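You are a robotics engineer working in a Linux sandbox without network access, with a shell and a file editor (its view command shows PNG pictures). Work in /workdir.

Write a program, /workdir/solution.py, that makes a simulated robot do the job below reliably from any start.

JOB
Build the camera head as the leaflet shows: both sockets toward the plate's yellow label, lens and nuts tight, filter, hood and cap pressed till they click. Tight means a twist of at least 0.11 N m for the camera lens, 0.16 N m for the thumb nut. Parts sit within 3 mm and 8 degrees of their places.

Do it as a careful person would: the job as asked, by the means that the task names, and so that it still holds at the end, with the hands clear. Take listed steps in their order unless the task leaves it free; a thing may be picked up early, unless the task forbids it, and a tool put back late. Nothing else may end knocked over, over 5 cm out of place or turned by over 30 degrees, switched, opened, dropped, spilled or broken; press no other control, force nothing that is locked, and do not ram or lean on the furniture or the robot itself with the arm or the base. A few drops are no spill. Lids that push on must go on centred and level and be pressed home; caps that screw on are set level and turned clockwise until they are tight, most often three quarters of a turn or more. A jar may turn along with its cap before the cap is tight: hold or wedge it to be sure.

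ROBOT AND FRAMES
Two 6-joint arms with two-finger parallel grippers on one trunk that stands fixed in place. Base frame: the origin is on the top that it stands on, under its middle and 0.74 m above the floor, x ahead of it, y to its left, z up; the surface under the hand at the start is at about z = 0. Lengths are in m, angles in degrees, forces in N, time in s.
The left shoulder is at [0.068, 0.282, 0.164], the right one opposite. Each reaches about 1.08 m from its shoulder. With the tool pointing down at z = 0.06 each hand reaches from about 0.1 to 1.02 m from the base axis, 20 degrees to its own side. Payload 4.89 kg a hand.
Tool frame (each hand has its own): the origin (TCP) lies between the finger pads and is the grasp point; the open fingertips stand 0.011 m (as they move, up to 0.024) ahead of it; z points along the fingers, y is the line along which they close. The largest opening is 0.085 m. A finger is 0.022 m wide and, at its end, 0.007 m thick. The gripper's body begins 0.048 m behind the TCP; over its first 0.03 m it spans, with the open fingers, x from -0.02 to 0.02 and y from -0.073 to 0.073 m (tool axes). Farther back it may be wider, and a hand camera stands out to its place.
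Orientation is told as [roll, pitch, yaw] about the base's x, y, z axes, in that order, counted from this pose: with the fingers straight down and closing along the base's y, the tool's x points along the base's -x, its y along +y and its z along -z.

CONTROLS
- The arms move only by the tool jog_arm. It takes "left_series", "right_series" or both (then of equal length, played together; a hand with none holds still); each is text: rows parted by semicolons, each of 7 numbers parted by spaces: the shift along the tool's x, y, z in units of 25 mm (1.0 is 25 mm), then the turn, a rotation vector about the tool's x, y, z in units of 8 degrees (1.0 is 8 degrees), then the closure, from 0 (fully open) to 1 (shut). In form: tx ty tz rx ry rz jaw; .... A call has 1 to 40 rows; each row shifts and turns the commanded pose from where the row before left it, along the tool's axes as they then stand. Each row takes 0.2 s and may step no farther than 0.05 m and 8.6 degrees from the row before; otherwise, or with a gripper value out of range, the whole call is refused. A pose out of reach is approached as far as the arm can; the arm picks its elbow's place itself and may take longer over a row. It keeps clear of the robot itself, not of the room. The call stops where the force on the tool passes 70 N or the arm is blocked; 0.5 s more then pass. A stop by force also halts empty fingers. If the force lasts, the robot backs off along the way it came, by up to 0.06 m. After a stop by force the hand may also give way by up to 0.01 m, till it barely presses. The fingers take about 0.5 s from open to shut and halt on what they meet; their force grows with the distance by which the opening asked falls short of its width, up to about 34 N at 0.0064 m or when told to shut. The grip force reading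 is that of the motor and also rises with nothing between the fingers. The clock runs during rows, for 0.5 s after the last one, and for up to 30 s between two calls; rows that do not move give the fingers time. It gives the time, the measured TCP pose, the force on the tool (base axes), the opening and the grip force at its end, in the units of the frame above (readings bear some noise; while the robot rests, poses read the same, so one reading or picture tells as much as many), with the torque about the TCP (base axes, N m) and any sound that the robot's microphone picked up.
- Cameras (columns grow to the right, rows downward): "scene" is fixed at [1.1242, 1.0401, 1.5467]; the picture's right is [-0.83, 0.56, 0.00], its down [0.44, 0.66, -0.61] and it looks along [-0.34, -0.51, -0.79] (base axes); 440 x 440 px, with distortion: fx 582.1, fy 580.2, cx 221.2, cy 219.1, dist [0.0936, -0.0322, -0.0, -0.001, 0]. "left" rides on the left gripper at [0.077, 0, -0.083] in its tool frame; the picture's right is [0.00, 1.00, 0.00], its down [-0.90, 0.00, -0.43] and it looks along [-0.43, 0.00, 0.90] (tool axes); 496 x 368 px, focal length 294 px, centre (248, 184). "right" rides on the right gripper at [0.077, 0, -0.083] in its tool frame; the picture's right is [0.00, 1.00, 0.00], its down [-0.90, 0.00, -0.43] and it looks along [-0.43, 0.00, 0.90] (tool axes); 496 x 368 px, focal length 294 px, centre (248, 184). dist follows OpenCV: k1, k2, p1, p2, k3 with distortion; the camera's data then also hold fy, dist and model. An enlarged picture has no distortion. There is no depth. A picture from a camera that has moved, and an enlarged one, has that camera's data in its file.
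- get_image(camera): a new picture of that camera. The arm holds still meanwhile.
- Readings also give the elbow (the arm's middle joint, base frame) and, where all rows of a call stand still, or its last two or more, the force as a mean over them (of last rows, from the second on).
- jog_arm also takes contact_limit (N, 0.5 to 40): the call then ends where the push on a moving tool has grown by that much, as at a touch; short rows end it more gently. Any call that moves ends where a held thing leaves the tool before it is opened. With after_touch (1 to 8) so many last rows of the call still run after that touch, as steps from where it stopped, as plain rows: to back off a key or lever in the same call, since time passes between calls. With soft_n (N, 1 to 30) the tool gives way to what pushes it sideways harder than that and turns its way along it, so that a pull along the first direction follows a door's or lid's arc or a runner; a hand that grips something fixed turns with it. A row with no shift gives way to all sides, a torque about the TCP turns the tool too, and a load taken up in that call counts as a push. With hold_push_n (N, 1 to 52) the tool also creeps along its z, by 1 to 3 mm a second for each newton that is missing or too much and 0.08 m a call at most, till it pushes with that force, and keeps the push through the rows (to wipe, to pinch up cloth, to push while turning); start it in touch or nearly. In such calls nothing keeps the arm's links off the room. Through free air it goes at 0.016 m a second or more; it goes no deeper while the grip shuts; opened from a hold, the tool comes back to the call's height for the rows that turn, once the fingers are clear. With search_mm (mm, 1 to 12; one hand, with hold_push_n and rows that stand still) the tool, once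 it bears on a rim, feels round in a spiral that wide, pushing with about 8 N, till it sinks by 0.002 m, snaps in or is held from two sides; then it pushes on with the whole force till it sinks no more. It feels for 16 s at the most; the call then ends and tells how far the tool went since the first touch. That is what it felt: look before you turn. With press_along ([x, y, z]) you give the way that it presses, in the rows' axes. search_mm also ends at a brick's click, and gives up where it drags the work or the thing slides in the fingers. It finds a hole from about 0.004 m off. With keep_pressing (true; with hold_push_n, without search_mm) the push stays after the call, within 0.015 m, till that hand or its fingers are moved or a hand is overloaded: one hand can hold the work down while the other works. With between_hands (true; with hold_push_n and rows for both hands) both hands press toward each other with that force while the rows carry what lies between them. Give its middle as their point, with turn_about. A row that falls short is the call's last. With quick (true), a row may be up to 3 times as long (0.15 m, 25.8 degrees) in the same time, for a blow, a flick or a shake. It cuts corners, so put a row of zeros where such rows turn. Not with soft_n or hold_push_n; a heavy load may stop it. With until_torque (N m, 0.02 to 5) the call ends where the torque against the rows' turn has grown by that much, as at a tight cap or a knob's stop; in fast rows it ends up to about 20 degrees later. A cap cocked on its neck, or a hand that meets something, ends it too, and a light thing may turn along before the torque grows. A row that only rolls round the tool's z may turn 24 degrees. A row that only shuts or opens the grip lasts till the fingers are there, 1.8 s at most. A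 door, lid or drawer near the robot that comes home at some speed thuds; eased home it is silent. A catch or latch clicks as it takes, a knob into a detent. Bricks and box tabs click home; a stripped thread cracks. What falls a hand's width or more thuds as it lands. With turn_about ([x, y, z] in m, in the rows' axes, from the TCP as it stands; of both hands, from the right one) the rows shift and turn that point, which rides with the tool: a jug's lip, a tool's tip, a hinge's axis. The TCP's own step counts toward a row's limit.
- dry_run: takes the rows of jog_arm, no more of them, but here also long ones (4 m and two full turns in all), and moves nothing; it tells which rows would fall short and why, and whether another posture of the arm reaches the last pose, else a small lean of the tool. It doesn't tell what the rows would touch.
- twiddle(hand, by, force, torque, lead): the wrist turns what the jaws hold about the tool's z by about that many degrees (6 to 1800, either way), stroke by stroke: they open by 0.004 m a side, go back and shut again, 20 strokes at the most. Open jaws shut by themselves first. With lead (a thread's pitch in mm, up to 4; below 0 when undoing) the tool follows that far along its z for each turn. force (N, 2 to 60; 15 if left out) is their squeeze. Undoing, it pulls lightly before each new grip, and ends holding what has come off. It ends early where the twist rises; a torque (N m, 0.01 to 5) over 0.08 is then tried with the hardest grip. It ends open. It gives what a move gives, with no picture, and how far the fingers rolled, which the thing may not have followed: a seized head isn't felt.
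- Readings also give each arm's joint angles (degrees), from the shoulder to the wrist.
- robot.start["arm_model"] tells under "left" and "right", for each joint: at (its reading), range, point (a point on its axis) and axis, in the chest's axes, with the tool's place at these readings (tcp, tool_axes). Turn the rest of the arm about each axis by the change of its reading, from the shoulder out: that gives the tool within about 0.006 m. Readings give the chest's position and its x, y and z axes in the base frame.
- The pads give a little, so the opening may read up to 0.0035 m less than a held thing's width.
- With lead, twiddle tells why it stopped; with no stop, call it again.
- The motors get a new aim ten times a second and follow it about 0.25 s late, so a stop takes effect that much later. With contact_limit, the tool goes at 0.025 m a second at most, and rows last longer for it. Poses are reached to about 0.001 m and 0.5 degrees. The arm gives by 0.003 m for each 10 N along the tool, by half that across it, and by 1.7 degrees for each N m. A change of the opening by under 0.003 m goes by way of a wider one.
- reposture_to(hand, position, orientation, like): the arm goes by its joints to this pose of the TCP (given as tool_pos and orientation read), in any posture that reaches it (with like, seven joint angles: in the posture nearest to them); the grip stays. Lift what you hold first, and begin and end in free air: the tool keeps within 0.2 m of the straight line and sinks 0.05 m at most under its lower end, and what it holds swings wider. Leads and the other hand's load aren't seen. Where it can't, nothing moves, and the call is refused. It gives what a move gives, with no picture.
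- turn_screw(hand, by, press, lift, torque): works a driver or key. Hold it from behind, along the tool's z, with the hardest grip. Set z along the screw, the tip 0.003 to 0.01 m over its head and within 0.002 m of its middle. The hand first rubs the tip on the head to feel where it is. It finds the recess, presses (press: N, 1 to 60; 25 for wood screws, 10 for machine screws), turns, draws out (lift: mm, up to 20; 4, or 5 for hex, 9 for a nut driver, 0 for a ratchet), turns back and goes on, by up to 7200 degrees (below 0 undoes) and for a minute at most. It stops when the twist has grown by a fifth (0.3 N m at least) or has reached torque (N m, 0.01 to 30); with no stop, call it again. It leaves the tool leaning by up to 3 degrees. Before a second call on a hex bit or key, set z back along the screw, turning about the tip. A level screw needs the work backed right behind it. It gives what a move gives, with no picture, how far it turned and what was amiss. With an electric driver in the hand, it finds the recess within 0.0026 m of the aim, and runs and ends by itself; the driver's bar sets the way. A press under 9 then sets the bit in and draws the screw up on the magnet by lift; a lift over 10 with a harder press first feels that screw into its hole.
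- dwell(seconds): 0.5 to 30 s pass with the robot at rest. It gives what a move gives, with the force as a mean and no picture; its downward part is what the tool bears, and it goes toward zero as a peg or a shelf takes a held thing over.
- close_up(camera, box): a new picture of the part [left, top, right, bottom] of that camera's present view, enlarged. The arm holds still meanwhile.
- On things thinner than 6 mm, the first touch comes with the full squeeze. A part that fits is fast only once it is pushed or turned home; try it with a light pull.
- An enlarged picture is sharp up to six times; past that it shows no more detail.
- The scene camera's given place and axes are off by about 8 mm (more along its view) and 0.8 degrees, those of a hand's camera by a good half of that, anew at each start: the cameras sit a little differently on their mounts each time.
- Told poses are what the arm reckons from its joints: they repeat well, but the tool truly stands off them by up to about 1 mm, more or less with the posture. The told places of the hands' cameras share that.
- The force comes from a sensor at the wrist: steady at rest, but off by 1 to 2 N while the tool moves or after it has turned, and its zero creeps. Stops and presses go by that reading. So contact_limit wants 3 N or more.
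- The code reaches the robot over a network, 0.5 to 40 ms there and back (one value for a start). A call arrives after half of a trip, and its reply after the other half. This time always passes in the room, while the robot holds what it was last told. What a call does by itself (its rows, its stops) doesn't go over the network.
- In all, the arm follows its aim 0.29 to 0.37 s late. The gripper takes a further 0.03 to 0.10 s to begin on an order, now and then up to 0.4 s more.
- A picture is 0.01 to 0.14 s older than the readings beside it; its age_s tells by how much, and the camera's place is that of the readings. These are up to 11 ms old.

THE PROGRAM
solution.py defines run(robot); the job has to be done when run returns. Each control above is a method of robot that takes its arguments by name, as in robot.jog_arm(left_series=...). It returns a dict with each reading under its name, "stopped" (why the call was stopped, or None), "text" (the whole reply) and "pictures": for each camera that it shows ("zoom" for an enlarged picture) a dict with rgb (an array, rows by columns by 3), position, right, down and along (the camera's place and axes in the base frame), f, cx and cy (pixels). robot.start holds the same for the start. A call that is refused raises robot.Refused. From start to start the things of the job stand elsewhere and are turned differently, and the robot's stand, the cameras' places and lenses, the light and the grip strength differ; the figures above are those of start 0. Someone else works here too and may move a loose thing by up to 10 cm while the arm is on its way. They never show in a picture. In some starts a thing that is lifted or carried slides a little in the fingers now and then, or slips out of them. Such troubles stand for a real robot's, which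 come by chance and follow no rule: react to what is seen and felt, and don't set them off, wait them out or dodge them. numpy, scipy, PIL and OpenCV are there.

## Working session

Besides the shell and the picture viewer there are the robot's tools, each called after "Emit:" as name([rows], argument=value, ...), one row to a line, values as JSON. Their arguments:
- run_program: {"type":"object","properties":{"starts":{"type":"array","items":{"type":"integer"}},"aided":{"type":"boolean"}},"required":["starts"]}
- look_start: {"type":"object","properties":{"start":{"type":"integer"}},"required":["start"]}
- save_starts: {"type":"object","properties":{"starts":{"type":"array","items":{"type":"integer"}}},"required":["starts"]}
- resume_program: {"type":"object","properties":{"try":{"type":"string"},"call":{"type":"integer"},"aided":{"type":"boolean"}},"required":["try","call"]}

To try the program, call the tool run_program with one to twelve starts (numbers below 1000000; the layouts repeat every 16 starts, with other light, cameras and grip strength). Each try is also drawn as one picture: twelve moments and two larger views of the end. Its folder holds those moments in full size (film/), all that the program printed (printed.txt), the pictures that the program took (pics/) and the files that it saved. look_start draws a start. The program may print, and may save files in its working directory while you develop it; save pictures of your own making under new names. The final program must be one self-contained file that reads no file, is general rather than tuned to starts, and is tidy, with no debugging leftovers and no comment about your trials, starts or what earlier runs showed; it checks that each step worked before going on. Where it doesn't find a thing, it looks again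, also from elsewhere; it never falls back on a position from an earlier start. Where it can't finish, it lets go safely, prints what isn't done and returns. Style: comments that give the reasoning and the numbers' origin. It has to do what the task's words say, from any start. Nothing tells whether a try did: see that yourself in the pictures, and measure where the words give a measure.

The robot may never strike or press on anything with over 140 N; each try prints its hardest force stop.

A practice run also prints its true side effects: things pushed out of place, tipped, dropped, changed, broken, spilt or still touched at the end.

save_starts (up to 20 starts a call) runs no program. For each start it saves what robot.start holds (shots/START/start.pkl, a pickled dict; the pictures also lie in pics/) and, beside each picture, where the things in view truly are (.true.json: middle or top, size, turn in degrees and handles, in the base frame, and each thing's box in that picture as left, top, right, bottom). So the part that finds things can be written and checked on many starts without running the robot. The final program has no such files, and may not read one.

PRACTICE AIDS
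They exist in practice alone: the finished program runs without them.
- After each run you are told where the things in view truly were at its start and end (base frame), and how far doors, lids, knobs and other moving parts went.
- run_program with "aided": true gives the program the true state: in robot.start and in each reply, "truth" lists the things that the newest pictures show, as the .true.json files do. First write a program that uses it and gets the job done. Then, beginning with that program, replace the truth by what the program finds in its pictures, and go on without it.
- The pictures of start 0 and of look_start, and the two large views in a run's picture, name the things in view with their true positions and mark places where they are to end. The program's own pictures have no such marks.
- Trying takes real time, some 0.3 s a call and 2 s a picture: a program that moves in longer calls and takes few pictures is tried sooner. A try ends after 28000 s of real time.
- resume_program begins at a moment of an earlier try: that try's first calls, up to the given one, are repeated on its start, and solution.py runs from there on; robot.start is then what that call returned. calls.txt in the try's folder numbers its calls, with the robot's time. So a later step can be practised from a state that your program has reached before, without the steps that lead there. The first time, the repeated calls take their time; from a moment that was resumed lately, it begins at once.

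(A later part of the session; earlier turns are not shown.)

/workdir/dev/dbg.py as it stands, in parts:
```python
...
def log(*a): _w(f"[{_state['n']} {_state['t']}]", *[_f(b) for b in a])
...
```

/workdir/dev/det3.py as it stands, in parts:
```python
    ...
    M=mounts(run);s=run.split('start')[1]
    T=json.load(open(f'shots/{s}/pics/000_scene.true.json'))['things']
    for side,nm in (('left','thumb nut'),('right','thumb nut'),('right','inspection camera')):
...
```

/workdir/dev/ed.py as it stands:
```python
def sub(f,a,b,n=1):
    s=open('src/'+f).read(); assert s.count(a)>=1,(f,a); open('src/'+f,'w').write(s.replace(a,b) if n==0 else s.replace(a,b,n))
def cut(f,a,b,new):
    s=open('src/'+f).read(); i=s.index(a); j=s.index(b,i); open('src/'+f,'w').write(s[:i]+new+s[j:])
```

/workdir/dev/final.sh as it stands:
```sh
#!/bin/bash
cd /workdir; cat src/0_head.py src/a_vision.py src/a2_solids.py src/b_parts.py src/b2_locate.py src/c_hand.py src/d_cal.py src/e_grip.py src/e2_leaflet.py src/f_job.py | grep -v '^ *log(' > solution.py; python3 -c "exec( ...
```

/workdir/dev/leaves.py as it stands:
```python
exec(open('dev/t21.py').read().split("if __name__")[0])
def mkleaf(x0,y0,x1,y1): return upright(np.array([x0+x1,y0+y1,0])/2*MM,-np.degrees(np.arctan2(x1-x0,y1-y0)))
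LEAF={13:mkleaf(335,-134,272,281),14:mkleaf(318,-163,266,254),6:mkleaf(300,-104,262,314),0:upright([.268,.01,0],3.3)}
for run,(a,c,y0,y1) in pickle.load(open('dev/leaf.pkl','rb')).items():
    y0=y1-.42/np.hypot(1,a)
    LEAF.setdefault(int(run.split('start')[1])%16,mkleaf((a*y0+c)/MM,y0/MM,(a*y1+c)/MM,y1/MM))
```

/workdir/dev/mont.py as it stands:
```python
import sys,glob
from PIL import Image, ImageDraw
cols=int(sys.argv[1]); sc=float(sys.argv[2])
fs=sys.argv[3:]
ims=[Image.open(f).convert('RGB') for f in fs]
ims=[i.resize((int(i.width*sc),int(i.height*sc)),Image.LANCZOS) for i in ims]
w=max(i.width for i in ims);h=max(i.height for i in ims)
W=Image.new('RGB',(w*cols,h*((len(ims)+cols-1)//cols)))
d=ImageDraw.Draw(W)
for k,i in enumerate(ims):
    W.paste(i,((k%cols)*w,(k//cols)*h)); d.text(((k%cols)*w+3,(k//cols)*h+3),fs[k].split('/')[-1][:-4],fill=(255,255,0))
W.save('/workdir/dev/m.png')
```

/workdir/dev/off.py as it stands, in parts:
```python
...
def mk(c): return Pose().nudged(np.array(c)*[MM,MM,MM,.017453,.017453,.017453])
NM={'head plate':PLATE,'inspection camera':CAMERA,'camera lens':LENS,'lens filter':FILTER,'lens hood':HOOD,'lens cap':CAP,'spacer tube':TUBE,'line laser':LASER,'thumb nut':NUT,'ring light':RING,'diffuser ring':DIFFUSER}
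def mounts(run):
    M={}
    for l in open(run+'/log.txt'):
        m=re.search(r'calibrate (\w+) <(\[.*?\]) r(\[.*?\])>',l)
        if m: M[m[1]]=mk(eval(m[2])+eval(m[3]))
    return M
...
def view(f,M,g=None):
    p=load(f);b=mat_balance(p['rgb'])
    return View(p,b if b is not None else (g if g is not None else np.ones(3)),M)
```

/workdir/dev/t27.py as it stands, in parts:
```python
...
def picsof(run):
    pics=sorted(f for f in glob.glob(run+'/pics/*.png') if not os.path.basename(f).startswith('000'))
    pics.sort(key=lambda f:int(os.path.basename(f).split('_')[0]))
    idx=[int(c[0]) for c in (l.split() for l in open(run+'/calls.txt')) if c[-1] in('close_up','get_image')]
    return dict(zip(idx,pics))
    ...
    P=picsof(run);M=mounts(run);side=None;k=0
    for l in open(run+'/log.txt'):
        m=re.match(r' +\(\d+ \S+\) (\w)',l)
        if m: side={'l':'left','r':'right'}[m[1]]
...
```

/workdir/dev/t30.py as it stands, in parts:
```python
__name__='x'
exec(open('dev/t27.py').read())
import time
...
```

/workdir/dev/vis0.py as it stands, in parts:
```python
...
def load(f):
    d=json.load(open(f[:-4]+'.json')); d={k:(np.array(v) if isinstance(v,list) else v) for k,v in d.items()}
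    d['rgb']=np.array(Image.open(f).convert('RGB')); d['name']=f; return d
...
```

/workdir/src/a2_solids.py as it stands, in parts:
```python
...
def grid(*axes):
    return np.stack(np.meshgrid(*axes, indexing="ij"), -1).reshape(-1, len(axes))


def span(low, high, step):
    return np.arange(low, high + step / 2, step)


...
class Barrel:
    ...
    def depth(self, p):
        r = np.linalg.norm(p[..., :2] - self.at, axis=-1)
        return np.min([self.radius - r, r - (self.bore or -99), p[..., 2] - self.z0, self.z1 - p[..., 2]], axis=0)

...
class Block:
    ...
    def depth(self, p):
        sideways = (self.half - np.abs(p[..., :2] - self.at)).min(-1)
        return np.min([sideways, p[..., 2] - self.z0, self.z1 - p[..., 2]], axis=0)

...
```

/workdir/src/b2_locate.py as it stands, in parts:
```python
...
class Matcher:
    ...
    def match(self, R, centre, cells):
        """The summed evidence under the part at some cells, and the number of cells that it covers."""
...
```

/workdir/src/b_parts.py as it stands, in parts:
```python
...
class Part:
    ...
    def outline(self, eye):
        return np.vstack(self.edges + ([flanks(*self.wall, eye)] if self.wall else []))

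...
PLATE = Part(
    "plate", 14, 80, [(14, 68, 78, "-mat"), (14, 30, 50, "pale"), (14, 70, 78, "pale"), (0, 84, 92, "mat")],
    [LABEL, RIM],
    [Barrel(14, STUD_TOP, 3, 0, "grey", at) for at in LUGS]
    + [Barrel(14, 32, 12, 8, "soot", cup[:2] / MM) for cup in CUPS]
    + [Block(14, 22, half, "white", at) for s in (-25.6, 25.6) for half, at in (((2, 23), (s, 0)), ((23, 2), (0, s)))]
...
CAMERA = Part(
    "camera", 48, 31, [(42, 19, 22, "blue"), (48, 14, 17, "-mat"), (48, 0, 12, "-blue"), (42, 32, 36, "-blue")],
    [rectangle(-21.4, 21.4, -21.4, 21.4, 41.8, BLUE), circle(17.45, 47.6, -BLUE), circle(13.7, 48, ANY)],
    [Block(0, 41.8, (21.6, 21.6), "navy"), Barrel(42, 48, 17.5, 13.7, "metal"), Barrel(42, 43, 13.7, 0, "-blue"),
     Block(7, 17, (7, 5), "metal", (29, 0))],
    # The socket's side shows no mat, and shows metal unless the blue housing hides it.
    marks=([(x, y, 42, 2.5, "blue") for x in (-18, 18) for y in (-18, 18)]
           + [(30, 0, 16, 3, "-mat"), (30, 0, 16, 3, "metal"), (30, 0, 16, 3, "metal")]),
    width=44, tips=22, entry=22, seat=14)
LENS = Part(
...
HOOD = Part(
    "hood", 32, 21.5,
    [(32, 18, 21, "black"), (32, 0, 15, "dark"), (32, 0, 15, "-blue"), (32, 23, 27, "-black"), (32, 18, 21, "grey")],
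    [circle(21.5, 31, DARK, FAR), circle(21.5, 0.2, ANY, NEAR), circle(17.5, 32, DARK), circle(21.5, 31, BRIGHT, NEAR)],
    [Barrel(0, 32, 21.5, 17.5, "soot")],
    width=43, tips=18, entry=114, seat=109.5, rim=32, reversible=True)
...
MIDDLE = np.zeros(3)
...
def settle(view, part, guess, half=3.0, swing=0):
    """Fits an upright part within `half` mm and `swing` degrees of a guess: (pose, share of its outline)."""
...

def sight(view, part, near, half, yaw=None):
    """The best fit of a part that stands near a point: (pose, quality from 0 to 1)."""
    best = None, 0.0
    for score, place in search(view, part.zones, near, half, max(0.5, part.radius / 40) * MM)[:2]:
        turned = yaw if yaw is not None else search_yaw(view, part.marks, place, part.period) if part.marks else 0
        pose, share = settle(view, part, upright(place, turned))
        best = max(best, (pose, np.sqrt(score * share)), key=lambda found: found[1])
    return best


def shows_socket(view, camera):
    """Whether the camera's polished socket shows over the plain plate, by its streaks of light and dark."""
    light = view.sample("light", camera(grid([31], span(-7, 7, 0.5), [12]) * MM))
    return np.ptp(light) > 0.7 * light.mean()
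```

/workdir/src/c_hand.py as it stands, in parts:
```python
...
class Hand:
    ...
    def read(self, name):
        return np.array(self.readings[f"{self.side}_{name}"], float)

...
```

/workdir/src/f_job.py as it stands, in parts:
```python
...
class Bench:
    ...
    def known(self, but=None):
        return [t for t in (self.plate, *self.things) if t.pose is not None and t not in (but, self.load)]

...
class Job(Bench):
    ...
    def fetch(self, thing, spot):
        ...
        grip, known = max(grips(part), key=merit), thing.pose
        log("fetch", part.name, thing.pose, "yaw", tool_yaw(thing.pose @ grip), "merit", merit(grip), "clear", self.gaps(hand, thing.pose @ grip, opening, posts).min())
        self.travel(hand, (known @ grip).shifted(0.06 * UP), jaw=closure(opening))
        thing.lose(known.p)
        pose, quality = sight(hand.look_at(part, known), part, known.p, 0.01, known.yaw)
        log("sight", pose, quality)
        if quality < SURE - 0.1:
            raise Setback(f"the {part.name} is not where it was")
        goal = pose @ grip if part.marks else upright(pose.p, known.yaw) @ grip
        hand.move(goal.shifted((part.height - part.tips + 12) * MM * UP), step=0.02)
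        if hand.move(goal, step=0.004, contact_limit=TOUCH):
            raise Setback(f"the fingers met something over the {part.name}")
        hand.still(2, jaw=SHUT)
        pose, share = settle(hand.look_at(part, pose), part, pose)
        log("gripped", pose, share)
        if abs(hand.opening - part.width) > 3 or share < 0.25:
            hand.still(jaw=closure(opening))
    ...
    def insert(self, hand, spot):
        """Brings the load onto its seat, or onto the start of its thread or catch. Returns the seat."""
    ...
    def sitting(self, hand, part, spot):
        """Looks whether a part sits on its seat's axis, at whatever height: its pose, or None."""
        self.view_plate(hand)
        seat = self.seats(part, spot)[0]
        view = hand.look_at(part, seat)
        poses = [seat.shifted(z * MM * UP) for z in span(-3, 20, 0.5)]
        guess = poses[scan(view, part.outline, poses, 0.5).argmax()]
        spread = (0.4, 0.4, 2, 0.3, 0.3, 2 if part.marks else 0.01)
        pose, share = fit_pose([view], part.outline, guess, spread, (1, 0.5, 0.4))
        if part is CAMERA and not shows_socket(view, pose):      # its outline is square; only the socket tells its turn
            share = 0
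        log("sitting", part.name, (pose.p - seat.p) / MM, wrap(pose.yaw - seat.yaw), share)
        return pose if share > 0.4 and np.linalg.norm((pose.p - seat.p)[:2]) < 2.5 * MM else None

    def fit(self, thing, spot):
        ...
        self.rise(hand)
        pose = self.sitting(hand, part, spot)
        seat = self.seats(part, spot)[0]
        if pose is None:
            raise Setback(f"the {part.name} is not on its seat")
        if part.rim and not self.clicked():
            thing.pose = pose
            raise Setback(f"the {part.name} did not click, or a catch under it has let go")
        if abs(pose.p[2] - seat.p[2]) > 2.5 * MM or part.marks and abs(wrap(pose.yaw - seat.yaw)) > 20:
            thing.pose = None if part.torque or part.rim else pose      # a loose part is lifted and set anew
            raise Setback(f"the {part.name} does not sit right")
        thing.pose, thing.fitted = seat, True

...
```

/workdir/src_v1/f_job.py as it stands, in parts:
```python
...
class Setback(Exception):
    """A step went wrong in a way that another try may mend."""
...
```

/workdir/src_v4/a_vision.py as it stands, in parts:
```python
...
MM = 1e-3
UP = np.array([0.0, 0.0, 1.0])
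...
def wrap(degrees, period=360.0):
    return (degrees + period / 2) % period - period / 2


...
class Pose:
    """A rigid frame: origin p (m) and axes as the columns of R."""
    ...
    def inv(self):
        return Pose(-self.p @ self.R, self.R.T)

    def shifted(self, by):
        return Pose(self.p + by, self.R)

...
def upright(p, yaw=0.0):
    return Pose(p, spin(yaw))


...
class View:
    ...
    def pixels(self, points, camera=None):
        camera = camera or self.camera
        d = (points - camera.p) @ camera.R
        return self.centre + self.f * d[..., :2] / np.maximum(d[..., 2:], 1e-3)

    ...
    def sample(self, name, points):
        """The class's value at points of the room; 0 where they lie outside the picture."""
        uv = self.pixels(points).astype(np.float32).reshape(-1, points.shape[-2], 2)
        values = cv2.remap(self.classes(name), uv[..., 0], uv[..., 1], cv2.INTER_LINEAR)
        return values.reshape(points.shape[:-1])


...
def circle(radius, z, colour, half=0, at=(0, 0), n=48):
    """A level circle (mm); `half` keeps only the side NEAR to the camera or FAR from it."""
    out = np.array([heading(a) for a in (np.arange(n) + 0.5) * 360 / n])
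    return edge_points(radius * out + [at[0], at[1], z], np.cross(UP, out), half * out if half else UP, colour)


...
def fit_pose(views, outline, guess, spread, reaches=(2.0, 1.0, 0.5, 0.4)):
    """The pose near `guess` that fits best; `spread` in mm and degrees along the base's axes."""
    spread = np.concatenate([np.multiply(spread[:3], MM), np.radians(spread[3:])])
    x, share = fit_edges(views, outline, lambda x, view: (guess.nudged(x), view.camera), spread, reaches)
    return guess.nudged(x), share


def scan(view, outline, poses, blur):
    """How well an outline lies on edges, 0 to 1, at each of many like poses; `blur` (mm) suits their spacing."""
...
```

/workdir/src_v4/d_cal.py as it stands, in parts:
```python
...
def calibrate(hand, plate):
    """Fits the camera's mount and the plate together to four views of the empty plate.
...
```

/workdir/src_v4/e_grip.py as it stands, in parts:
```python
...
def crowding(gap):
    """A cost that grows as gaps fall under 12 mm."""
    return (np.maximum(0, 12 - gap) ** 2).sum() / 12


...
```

```bash
cd /workdir && export OMP_NUM_THREADS=1 OPENBLAS_NUM_THREADS=1 && cat > dev/t31.py <<'EOF'
__name__='x'
exec(open('dev/t27.py').read())
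import json
YAW={}
for s in range(16):
    for t in json.load(open(f'shots/{s}/pics/000_scene.true.json'))['things']:
        if t['name']=='inspection camera': YAW[s]=(t['yaw']-90,np.array(t['centre']))
cases=[]
for run in sorted(glob.glob('runs/0[1234]*_start*')):
    if not os.path.exists(run+'/log.txt') or not os.path.exists(run+'/calls.txt'): continue
    try: P=picsof(run);M=mounts(run)
    except Exception as e: continue
    lay=int(run.split('start')[1])%16; side=None; want=False
    for l in open(run+'/log.txt'):
        m=re.match(r' +\(\d+ \S+\) (\w)',l)
        if m: side={'l':'left','r':'right'}[m[1]]
        if ' fetch ' in l: want=' fetch camera' in l
        m=re.match(r'\[(\d+) (\S+)\] (spot camera \S+|sight) <(\[.*?\]) r(\[.*?\])> (\S+)',l)
        if m and (want or m[3]!='sight') and float(m[6])>.6 and side in M and int(m[1]) in P:
            po=mk(eval(m[4])+eval(m[5]))
            if np.linalg.norm((po.p-YAW[lay][1])[:2])<.012 and abs(wrap(po.yaw-YAW[lay][0],90))<4:
                cases.append((run,m[3][:4],P[int(m[1])],M[side],po,round(wrap(YAW[lay][0]-po.yaw)/90)%4))
print(len(cases),'wrong before:',[(c[0][5:],c[1]) for c in cases if c[5]])
F=[]
for run,kind,f,M,po,k in cases:
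    v=view(f,M);row=[]
    for q in range(4):
        p=po@upright(MIDDLE,90*((q+k)%4))
        pts=grid(span(25,33,2),span(-6,6,.5),[12]).reshape(5,-1,3)
        eye=p.inv()(v.camera.p)/MM
        tow=eye-pts; tow/=np.linalg.norm(tow,axis=-1,keepdims=True)
        rays=pts[...,None,:]+tow[...,None,:]*span(0,60,1)[:,None]
        free=(np.max([s.depth(rays) for s in CAMERA.solids[:3]],axis=(0,3))<-1).all(1)
        L=v.sample('light',p(pts*MM));nm=v.sample('-mat',p(pts*MM))
        row.append((free.mean(),(np.ptp(L,axis=1)/L.mean(1))[free].mean() if free.any() else np.nan,nm[free].mean() if free.any() else np.nan))
    F.append(row)
F=np.array(F)
for kind in('spot','sigh'):
    G=F[[c[1]==kind for c in cases]]
    for name,X in(('socket',G[:,0]),('plain',G[:,1:].reshape(-1,3))):
        print(kind,name,len(X),'hidden',(X[:,0]==0).sum(),'streak',np.nanpercentile(X[:,1],[0,2,10,50,90,98,100]).round(2),'notmat',np.nanpercentile(X[:,2],[0,2,10,50,90,98,100]).round(2))
    print('hidden sides',np.bincount((G[:,:,0]==0).sum(1)))
pickle.dump([(c[0],c[1],c[2],(c[3].p,c[3].R),(c[4].p,c[4].R),c[5]) for c in cases],open('dev/cam.pkl','wb'))
EOF
python3 dev/t31.py
```

```text
111 wrong before: [('019_start0', 'spot'), ('019_start0', 'sigh'), ('026_start305', 'spot'), ('026_start305', 'sigh'), ('046_start609', 'spot'), ('046_start609', 'sigh')]
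spot socket 56 hidden 12 streak [1.07 1.1  1.25 1.46 1.86 2.04 2.13] notmat [0.74 0.75 0.77 0.79 0.81 0.84 0.84]
spot plain 168 hidden 40 streak [0.03 0.03 0.04 0.07 0.12 0.22 0.23] notmat [0.   0.   0.   0.   0.1  0.17 0.18]
hidden sides [10 40  6]
sigh socket 55 hidden 39 streak [1.2  1.2  1.26 1.59 1.84 1.91 1.93] notmat [0.72 0.72 0.73 0.8  0.83 0.84 0.84]
sigh plain 165 hidden 16 streak [0.04 0.04 0.06 0.1  0.19 0.31 0.49] notmat [0.   0.   0.   0.   0.01 0.04 0.12]
hidden sides [ 0 55]
```

```bash
cd /workdir && export OMP_NUM_THREADS=1 OPENBLAS_NUM_THREADS=1 && python3 - <<'EOF'
import sys; sys.path.insert(0,'dev')
from ed import *
cut('b_parts.py',"    # The socket's side shows no mat","    width=44, tips=22",'''    marks=[(x, y, 42, 2.5, "blue") for x in (-18, 18) for y in (-18, 18)],
''')
s=open('src/b_parts.py').read()
i=s.index('def shows_socket'); s=s[:i].rstrip()+'\n'
s=s.replace('''def sight(view''','''def socket_sign(view, camera):
    """Above 0 if the socket shows on the camera's x side, below 0 if that side is bare, 0 if the housing hides it.

    Across the polished socket the light varies by more than its mean, across mat or plate by under half of it.
    """
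    across = grid([31], span(-7, 7, 0.5), [12])
    rays = across + (camera.inv()(view.camera.p) / MM - across) * span(0, 0.3, 0.003)[:, None, None]
    if max(solid.depth(rays).max() for solid in CAMERA.solids[:2]) > -1:
        return 0.0
    light = view.sample("light", camera(across * MM))
    return np.ptp(light) / max(light.mean(), 0.01) - 0.7


def sight(view''')
s=s.replace('''        pose, share = settle(view, part, upright(place, turned))
''','''        pose, share = settle(view, part, upright(place, turned))
        if part is CAMERA:      # its outline is square; only the socket tells its turn
            pose = max((pose @ upright(MIDDLE, a) for a in (0, 90, 180, 270)), key=lambda p: socket_sign(view, p))
''')
open('src/b_parts.py','w').write(s)
sub('f_job.py','''        if part is CAMERA and not shows_socket(view, pose):      # its outline is square; only the socket tells its turn
''','''        if part is CAMERA and socket_sign(view, pose) <= 0:
''')
sub('f_job.py','''        goal = pose @ grip if part.marks''','''        if abs(wrap(pose.yaw - known.yaw)) > 45:      # from afar, two of the camera's sides may be hidden
            thing.pose = pose
            raise Setback(f"the {part.name} is turned otherwise than it seemed")
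        goal = pose @ grip if part.marks''')
sub('e_grip.py','''    """A cost that grows as gaps fall under 12 mm."""
    return (np.maximum(0, 12 - gap) ** 2).sum() / 12''','''    """A cost that grows as gaps fall under 12 mm, and leaps where one of them is as good as a touch."""
    return (np.maximum(0, 12 - gap) ** 2).sum() / 12 + 40 * (gap.min() < 1)''')
EOF
cat > dev/t32.py <<'EOF'
__name__='x'
exec(open('dev/t27.py').read())
C=pickle.load(open('dev/cam.pkl','rb'));R={'spot':[],'sigh':[]}
for run,kind,f,M,po,k in C:
    v=view(f,Pose(*M));po=Pose(*po)@upright(MIDDLE,90*k)
    p,q=sight(v,CAMERA,po.p+[.002,-.003,0],.015,None if kind=='spot' else po.yaw+90)
    e=wrap(p.yaw-po.yaw);R[kind].append((abs(wrap(e,90)),np.linalg.norm(p.p-po.p)/MM,q))
    sg=[socket_sign(v,po@upright(MIDDLE,a)) for a in(0,90,180,270)]
    if abs(e)>3 or max(sg[1:])>0 or sg[0]<0: print(run,kind,round(e),np.round(sg,2))
for k,v in R.items(): print(k,np.percentile(v,[0,50,100],axis=0).round(2).tolist())
S=[]
for run in sorted(glob.glob('runs/0[234]*_start*')):
    if not os.path.exists(run+'/log.txt') or int(run[5:8])<24: continue
    try: P=picsof(run);M=mounts(run)
    except Exception: continue
    side=None
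    for l in open(run+'/log.txt'):
        m=re.match(r' +\(\d+ \S+\) (\w)',l)
        if m: side={'l':'left','r':'right'}[m[1]]
        m=re.match(r'\[(\d+) (\S+)\] plate <(\[.*?\]) r(\[.*?\])>',l)
        if m: pl=mk(eval(m[3])+eval(m[4]))
        m=re.match(r'\[(\d+) (\S+)\] sitting camera (\[.*?\]) (\S+) (\S+)',l)
        if m and float(m[5])>.4 and side in M:
            p=(upright(pl.p*[1,1,0],pl.yaw)@upright(UP*.014,float(m[4]))).shifted(np.array(eval(m[3]))*MM)
            v=view(P[int(m[1])],M[side]);S.append([socket_sign(v,p@upright(MIDDLE,a)) for a in(0,90,180,270)])
print(len(S),np.percentile(S,[0,5,50,100],axis=0).round(2))
EOF
grep -n "exec\|open(" dev/drops.py dev/off.py | head; python3 dev/t32.py
```

```text
dev/drops.py:1:exec(open('dev/off.py').read())
dev/drops.py:4:    calls=[l.split() for l in open(run+'/calls.txt')]
dev/drops.py:11:        for l in open(run+'/log.txt'):
dev/drops.py:22:    n=int(re.search(r'\[(\d+) \S+\] GRIPPER',open(run+'/log.txt').read())[1]);print(pics[idx.index(n)])
dev/off.py:2:exec(''.join(open('src/%s.py'%n).read() for n in ('a_vision','a2_solids','b_parts','b2_locate','c_hand','e_grip','e2_leaflet')))
dev/off.py:10:    for l in open(run+'/log.txt'):
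spot [[0.0, 0.04, 0.81], [0.05, 0.34, 0.91], [1.74, 0.65, 0.98]]
sigh [[0.0, 0.02, 0.8], [0.03, 0.12, 0.88], [0.36, 0.28, 0.95]]
27 [[-0.65 -0.65  0.   -0.65]
 [-0.6  -0.64  0.   -0.65]
 [ 0.74  0.    0.   -0.57]
 [ 1.33  1.36  0.    1.05]]
```

```bash
cd /workdir && export OMP_NUM_THREADS=1 OPENBLAS_NUM_THREADS=1 && sed -i 's/^print(len(S).*/print(np.round(S,2).tolist())/' dev/t32.py && python3 dev/t32.py | tail -1; python3 - <<'EOF'
import glob,os
run='runs/045_start612'
pics=sorted(f for f in glob.glob(run+'/pics/*.png') if not os.path.basename(f).startswith('000'))
pics.sort(key=lambda f:int(os.path.basename(f).split('_')[0]))
calls=[l.split() for l in open(run+'/calls.txt')]
idx=[int(c[0]) for c in calls if c[-1] in('close_up','get_image')]
print([(i,os.path.basename(p)[:-4]) for i,p in zip(idx,pics) if i>330])
print(' '.join(f"{c[0]}:{c[-1][:3]}" for c in calls[335:]))
EOF
```

```text
[[0.75, -0.65, 0.0, 0.0], [-0.6, 0.74, 0.0, 0.0], [-0.6, 0.72, 0.0, 0.0], [-0.65, 1.36, 0.0, 0.0], [-0.58, 0.0, 0.0, 1.05], [0.59, -0.64, 0.0, 0.0], [0.74, 0.0, 0.0, -0.64], [0.68, 0.0, 0.0, -0.56], [1.33, 0.0, 0.0, -0.56], [0.68, 0.0, 0.0, -0.54], [1.1, 0.0, 0.0, -0.63], [1.09, -0.57, 0.0, 0.0], [0.81, 0.0, 0.0, -0.57], [0.78, -0.65, 0.0, 0.0], [0.74, 0.0, 0.0, -0.62], [0.86, 0.0, 0.0, -0.65], [0.52, 0.0, 0.0, -0.65], [0.81, 0.0, 0.0, -0.59], [1.21, 0.0, 0.0, -0.6], [0.76, 0.0, 0.0, -0.53], [0.45, 0.0, 0.0, -0.63], [0.7, 0.0, 0.0, -0.59], [1.27, 0.0, 0.0, -0.57], [0.85, 0.0, 0.0, -0.64], [1.01, 0.0, 0.0, -0.61], [0.56, 0.0, 0.0, -0.62], [0.55, 0.0, 0.0, -0.6]]
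[(333, '373_zoom'), (335, '375_zoom'), (339, '379_zoom'), (341, '381_zoom'), (343, '383_zoom'), (347, '387_zoom'), (351, '391_zoom'), (355, '395_zoom'), (361, '401_zoom'), (362, '402_zoom'), (365, '406_zoom'), (366, '407_zoom'), (370, '411_zoom'), (371, '412_zoom'), (374, '415_zoom'), (375, '416_zoom'), (379, '420_zoom'), (380, '421_zoom'), (383, '424_zoom'), (384, '425_zoom'), (388, '429_zoom'), (389, '430_zoom'), (391, '432_zoom'), (395, '436_zoom'), (397, '438_zoom'), (399, '440_zoom'), (410, '452_zoom'), (411, '453_zoom')]
336:jog 337:jog 338:jog 339:clo 340:jog 341:clo 342:jog 343:clo 344:jog 345:jog 346:jog 347:clo 348:jog 349:jog 350:jog 351:clo 352:jog 353:jog 354:jog 355:clo 356:jog 357:jog 358:jog 359:jog 360:jog 361:clo 362:clo 363:jog 364:jog 365:clo 366:clo 367:jog 368:jog 369:jog 370:clo 371:clo 372:jog 373:jog 374:clo 375:clo 376:jog 377:jog 378:jog 379:clo 380:clo 381:jog 382:jog 383:clo 384:clo 385:jog 386:jog 387:jog 388:clo 389:clo 390:jog 391:clo 392:jog 393:jog 394:jog 395:clo 396:jog 397:clo 398:jog 399:clo 400:jog 401:jog 402:jog 403:jog 404:jog 405:jog 406:jog 407:jog 408:jog 409:jog 410:clo 411:clo 412:jog
```

```bash
cd /workdir && python3 dev/mont.py 3 0.9 runs/045_start612/pics/{401,402,407,412,421,430}_zoom.png; grep -h "sitting hood" runs/0[34]*/log.txt | awk '{print $5,$6,$7,$9}' | tr '\n' ';'
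```

```text
[-0.1, 0.02, -1.35] 0.59;[-0.04, 0.01, -0.48] 0.72;[0.2, 0.2, 0.01] 0.72;[0.2, 0.14, -0.15] 0.74;[0.42, 0.01, -0.7] 0.67;[0.1, 0.2, -0.44] 0.72;[0.26, 0.13, -0.25] 0.70;[0.3, 0.3, -0.71] 0.63;
```

View /workdir/dev/m.png

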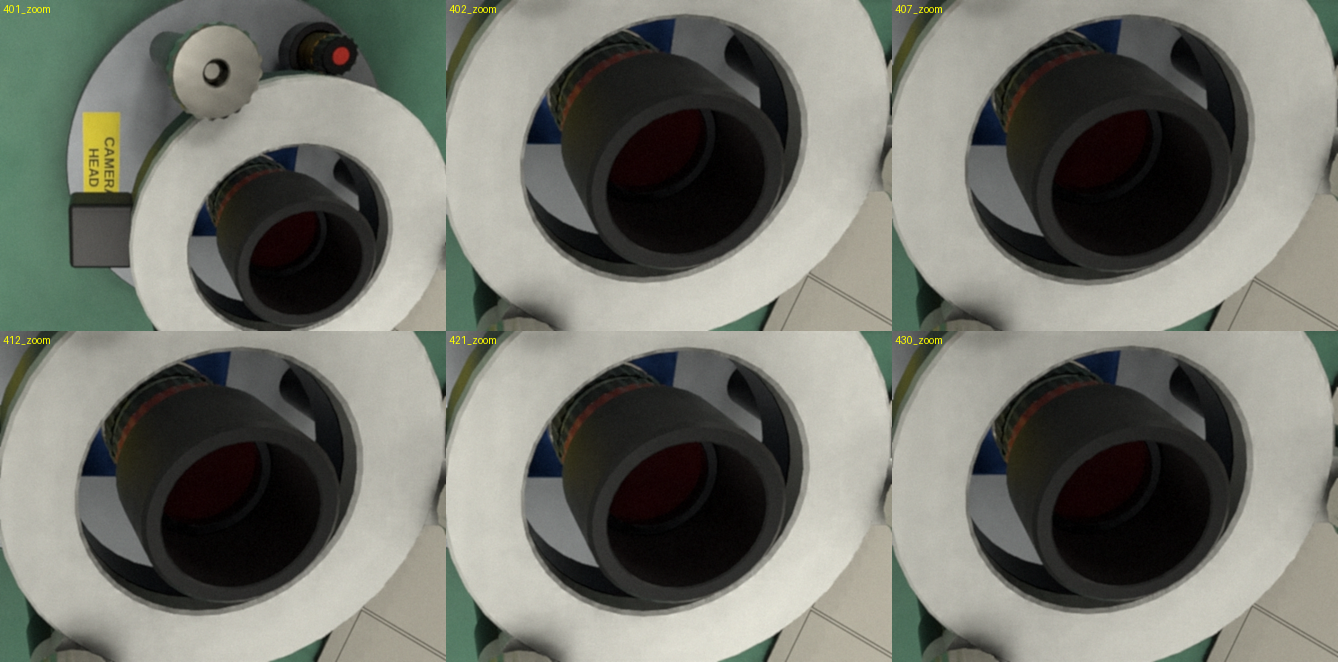

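```bash
cd /workdir && export OMP_NUM_THREADS=1 OPENBLAS_NUM_THREADS=1 && cat dev/off.py | sed -n 1,8p; cat > dev/replay.py <<'EOF'
__name__='x'
exec(open('dev/t27.py').read())
def remount(run,plate):
    P=picsof(run);ks=sorted(P);M={}
    calls={int(c[0]):c[-1] for c in (l.split() for l in open(run+'/calls.txt'))}
    # calibration: four close-ups each separated by jogs
    z=[k for k in ks if 7<k<28 and calls[k]=='close_up'][:8]
    for side,sel in(('right',z[:4]),('left',z[4:])):
        it=iter(sel)
        h=NS(sign=1 if side=='left' else -1,side=side,mount=Pose(),move=lambda *a:None)
        h.look_at=lambda *a:view(P[next(it)],Pose())
        pl=calibrate(h,plate);M[side]=h.mount
    return P,M,pl
EOF
cat > dev/t33.py <<'EOF'
exec(open('dev/replay.py').read())
run='runs/045_start612';P,M,pl=remount(run,upright([.463,.116,0],15));print(pl.p,pl.yaw)
for k in(361,365,370,374,379,383,388):
    po,sh=settle(view(P[k],M['right']),PLATE,upright([.4625,.116,0],13),4.5,45)
    po=upright(po.p*[1,1,0],po.yaw);seat=po@upright(UP*.1095);v=view(P[k+1],M['right'])
    zs=span(-3,20,.5);sc=scan(v,HOOD.outline,[seat.shifted(z*MM*UP) for z in zs],.5)
    p2,s2=fit_pose([v],HOOD.outline,seat.shifted(zs[sc.argmax()]*MM*UP),(.4,.4,2,.3,.3,.01),(1,.5,.4))
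    print(k,(po.p/MM).round(1),round(po.yaw,1),round(sh,2),'|',zs[sc.argmax()],sc[:12].round(2),((p2.p-seat.p)/MM).round(2),round(s2,2))
    if k==361:
        im=cv2.resize(np.clip(v.image*1.8,0,255).astype(np.uint8),None,fx=2,fy=2)
        for pose,c in((seat,(0,255,0)),(p2,(255,0,255))):
            for u,w in (v.pixels(pose(HOOD.outline(pose.inv()(v.camera.p))[:,:3]))+.5)*2: cv2.circle(im,(int(u),int(w)),2,c,-1)
        Image.fromarray(im).save('dev/m.png')
EOF
python3 dev/t33.py
```

```text
import sys,json,glob,time,re,os;sys.path.insert(0,'dev')
exec(''.join(open('src/%s.py'%n).read() for n in ('a_vision','a2_solids','b_parts','b2_locate','c_hand','e_grip','e2_leaflet')))
LOG=[]
def log(*a): LOG.append(a)
from vis0 import load,sheet
def mk(c): return Pose().nudged(np.array(c)*[MM,MM,MM,.017453,.017453,.017453])
NM={'head plate':PLATE,'inspection camera':CAMERA,'camera lens':LENS,'lens filter':FILTER,'lens hood':HOOD,'lens cap':CAP,'spacer tube':TUBE,'line laser':LASER,'thumb nut':NUT,'ring light':RING,'diffuser ring':DIFFUSER}
def mounts(run):
[ 0.4639062  0.1159531 -0.       ] 14.901254246621207
361 [463.2 116.9  -0. ] 12.9 0.52 | -0.5 [0.22 0.25 0.29 0.32 0.34 0.34 0.34 0.33 0.31 0.3  0.3  0.3 ] [-0.82  0.52 -2.84] 0.63
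365 [463.4 116.5  -0. ] 12.9 0.53 | -0.5 [0.21 0.24 0.28 0.3  0.32 0.33 0.33 0.32 0.3  0.29 0.29 0.3 ] [-0.75  0.6  -2.48] 0.59
370 [463.4 116.5   0. ] 12.8 0.48 | -0.5 [0.22 0.25 0.28 0.31 0.32 0.33 0.33 0.32 0.31 0.3  0.29 0.3 ] [-0.74  0.61 -2.53] 0.66
374 [463.2 116.7  -0. ] 12.8 0.51 | -0.5 [0.23 0.27 0.3  0.33 0.34 0.34 0.33 0.32 0.31 0.3  0.3  0.3 ] [-0.53  0.42 -2.15] 0.5
379 [463.2 116.6  -0. ] 12.8 0.49 | -0.5 [0.24 0.27 0.3  0.33 0.34 0.35 0.34 0.33 0.32 0.31 0.31 0.31] [-0.66  0.6  -2.73] 0.65
383 [463.1 116.8   0. ] 12.8 0.53 | 0.0 [0.22 0.25 0.29 0.32 0.33 0.34 0.34 0.33 0.32 0.31 0.31 0.31] [-0.58  0.53 -2.04] 0.5
388 [463.2 116.6  -0. ] 12.8 0.51 | -0.5 [0.21 0.24 0.28 0.31 0.33 0.33 0.33 0.32 0.31 0.3  0.29 0.29] [-0.51  0.51 -1.89] 0.47
```

View /workdir/dev/m.png

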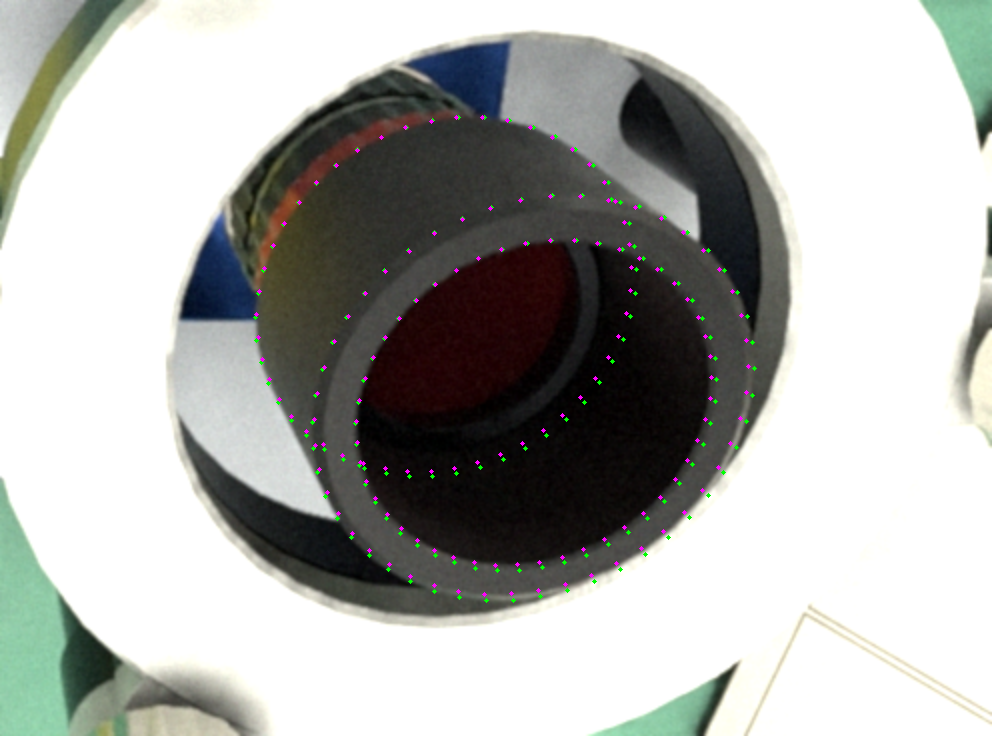

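```bash
cd /workdir && python3 - <<'EOF'
import glob,re,collections,numpy as np
d=collections.defaultdict(list)
for f in sorted(glob.glob('runs/0[234]*/log.txt')):
    if int(f[5:8])<25: continue
    for l in open(f):
        m=re.match(r'\[.*?\] sitting (.*?) (\[.*?\]) (\S+) (\S+)',l)
        if m and float(m[4])>.4: d[m[1]].append(eval(m[2])[2])
for k,v in sorted(d.items()): print(k,len(v),np.percentile(v,[0,5,50,95]).round(1),np.sort(v)[-4:])
import sys; sys.path.insert(0,'dev')
from ed import *
sub('f_job.py',"if abs(pose.p[2] - seat.p[2]) > 2.5 * MM or","if pose.p[2] - seat.p[2] > 2.5 * MM or")
EOF
dev/final.sh; awk 'length>120{print FNR": "$0}' solution.py; cp solution.py dev/final_b.py
```

```text
camera 27 [-1.6 -1.3 -0.5  0.2] [-0.05  0.18  0.21  0.62]
cap 19 [-0.6 -0.5  0.7  1.3] [1.07 1.17 1.26 1.46]
diffuser 21 [-0.6 -0.6 -0.2  0.1] [0.06 0.12 0.12 0.28]
filter 22 [0.  0.1 0.4 0.6] [0.61 0.63 0.63 0.76]
hood 19 [-1.6 -1.4 -0.5  0. ] [-0.25 -0.15  0.01  0.01]
laser 44 [-1.2 -0.9  0.   0.5] [0.44 0.49 0.65 0.68]
lens 22 [-0.8 -0.6 -0.3  0.1] [-0.14  0.02  0.08  0.29]
nut 60 [-1.  -0.7 -0.3  0.3] [0.28 0.39 0.41 0.77]
ring light 24 [-0.9 -0.5 -0.1  0.3] [0.2  0.21 0.34 0.36]
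spacer 66 [-1.2 -1.  -0.2  1. ] [1.03 1.23 1.23 1.26]
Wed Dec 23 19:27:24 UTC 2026
```

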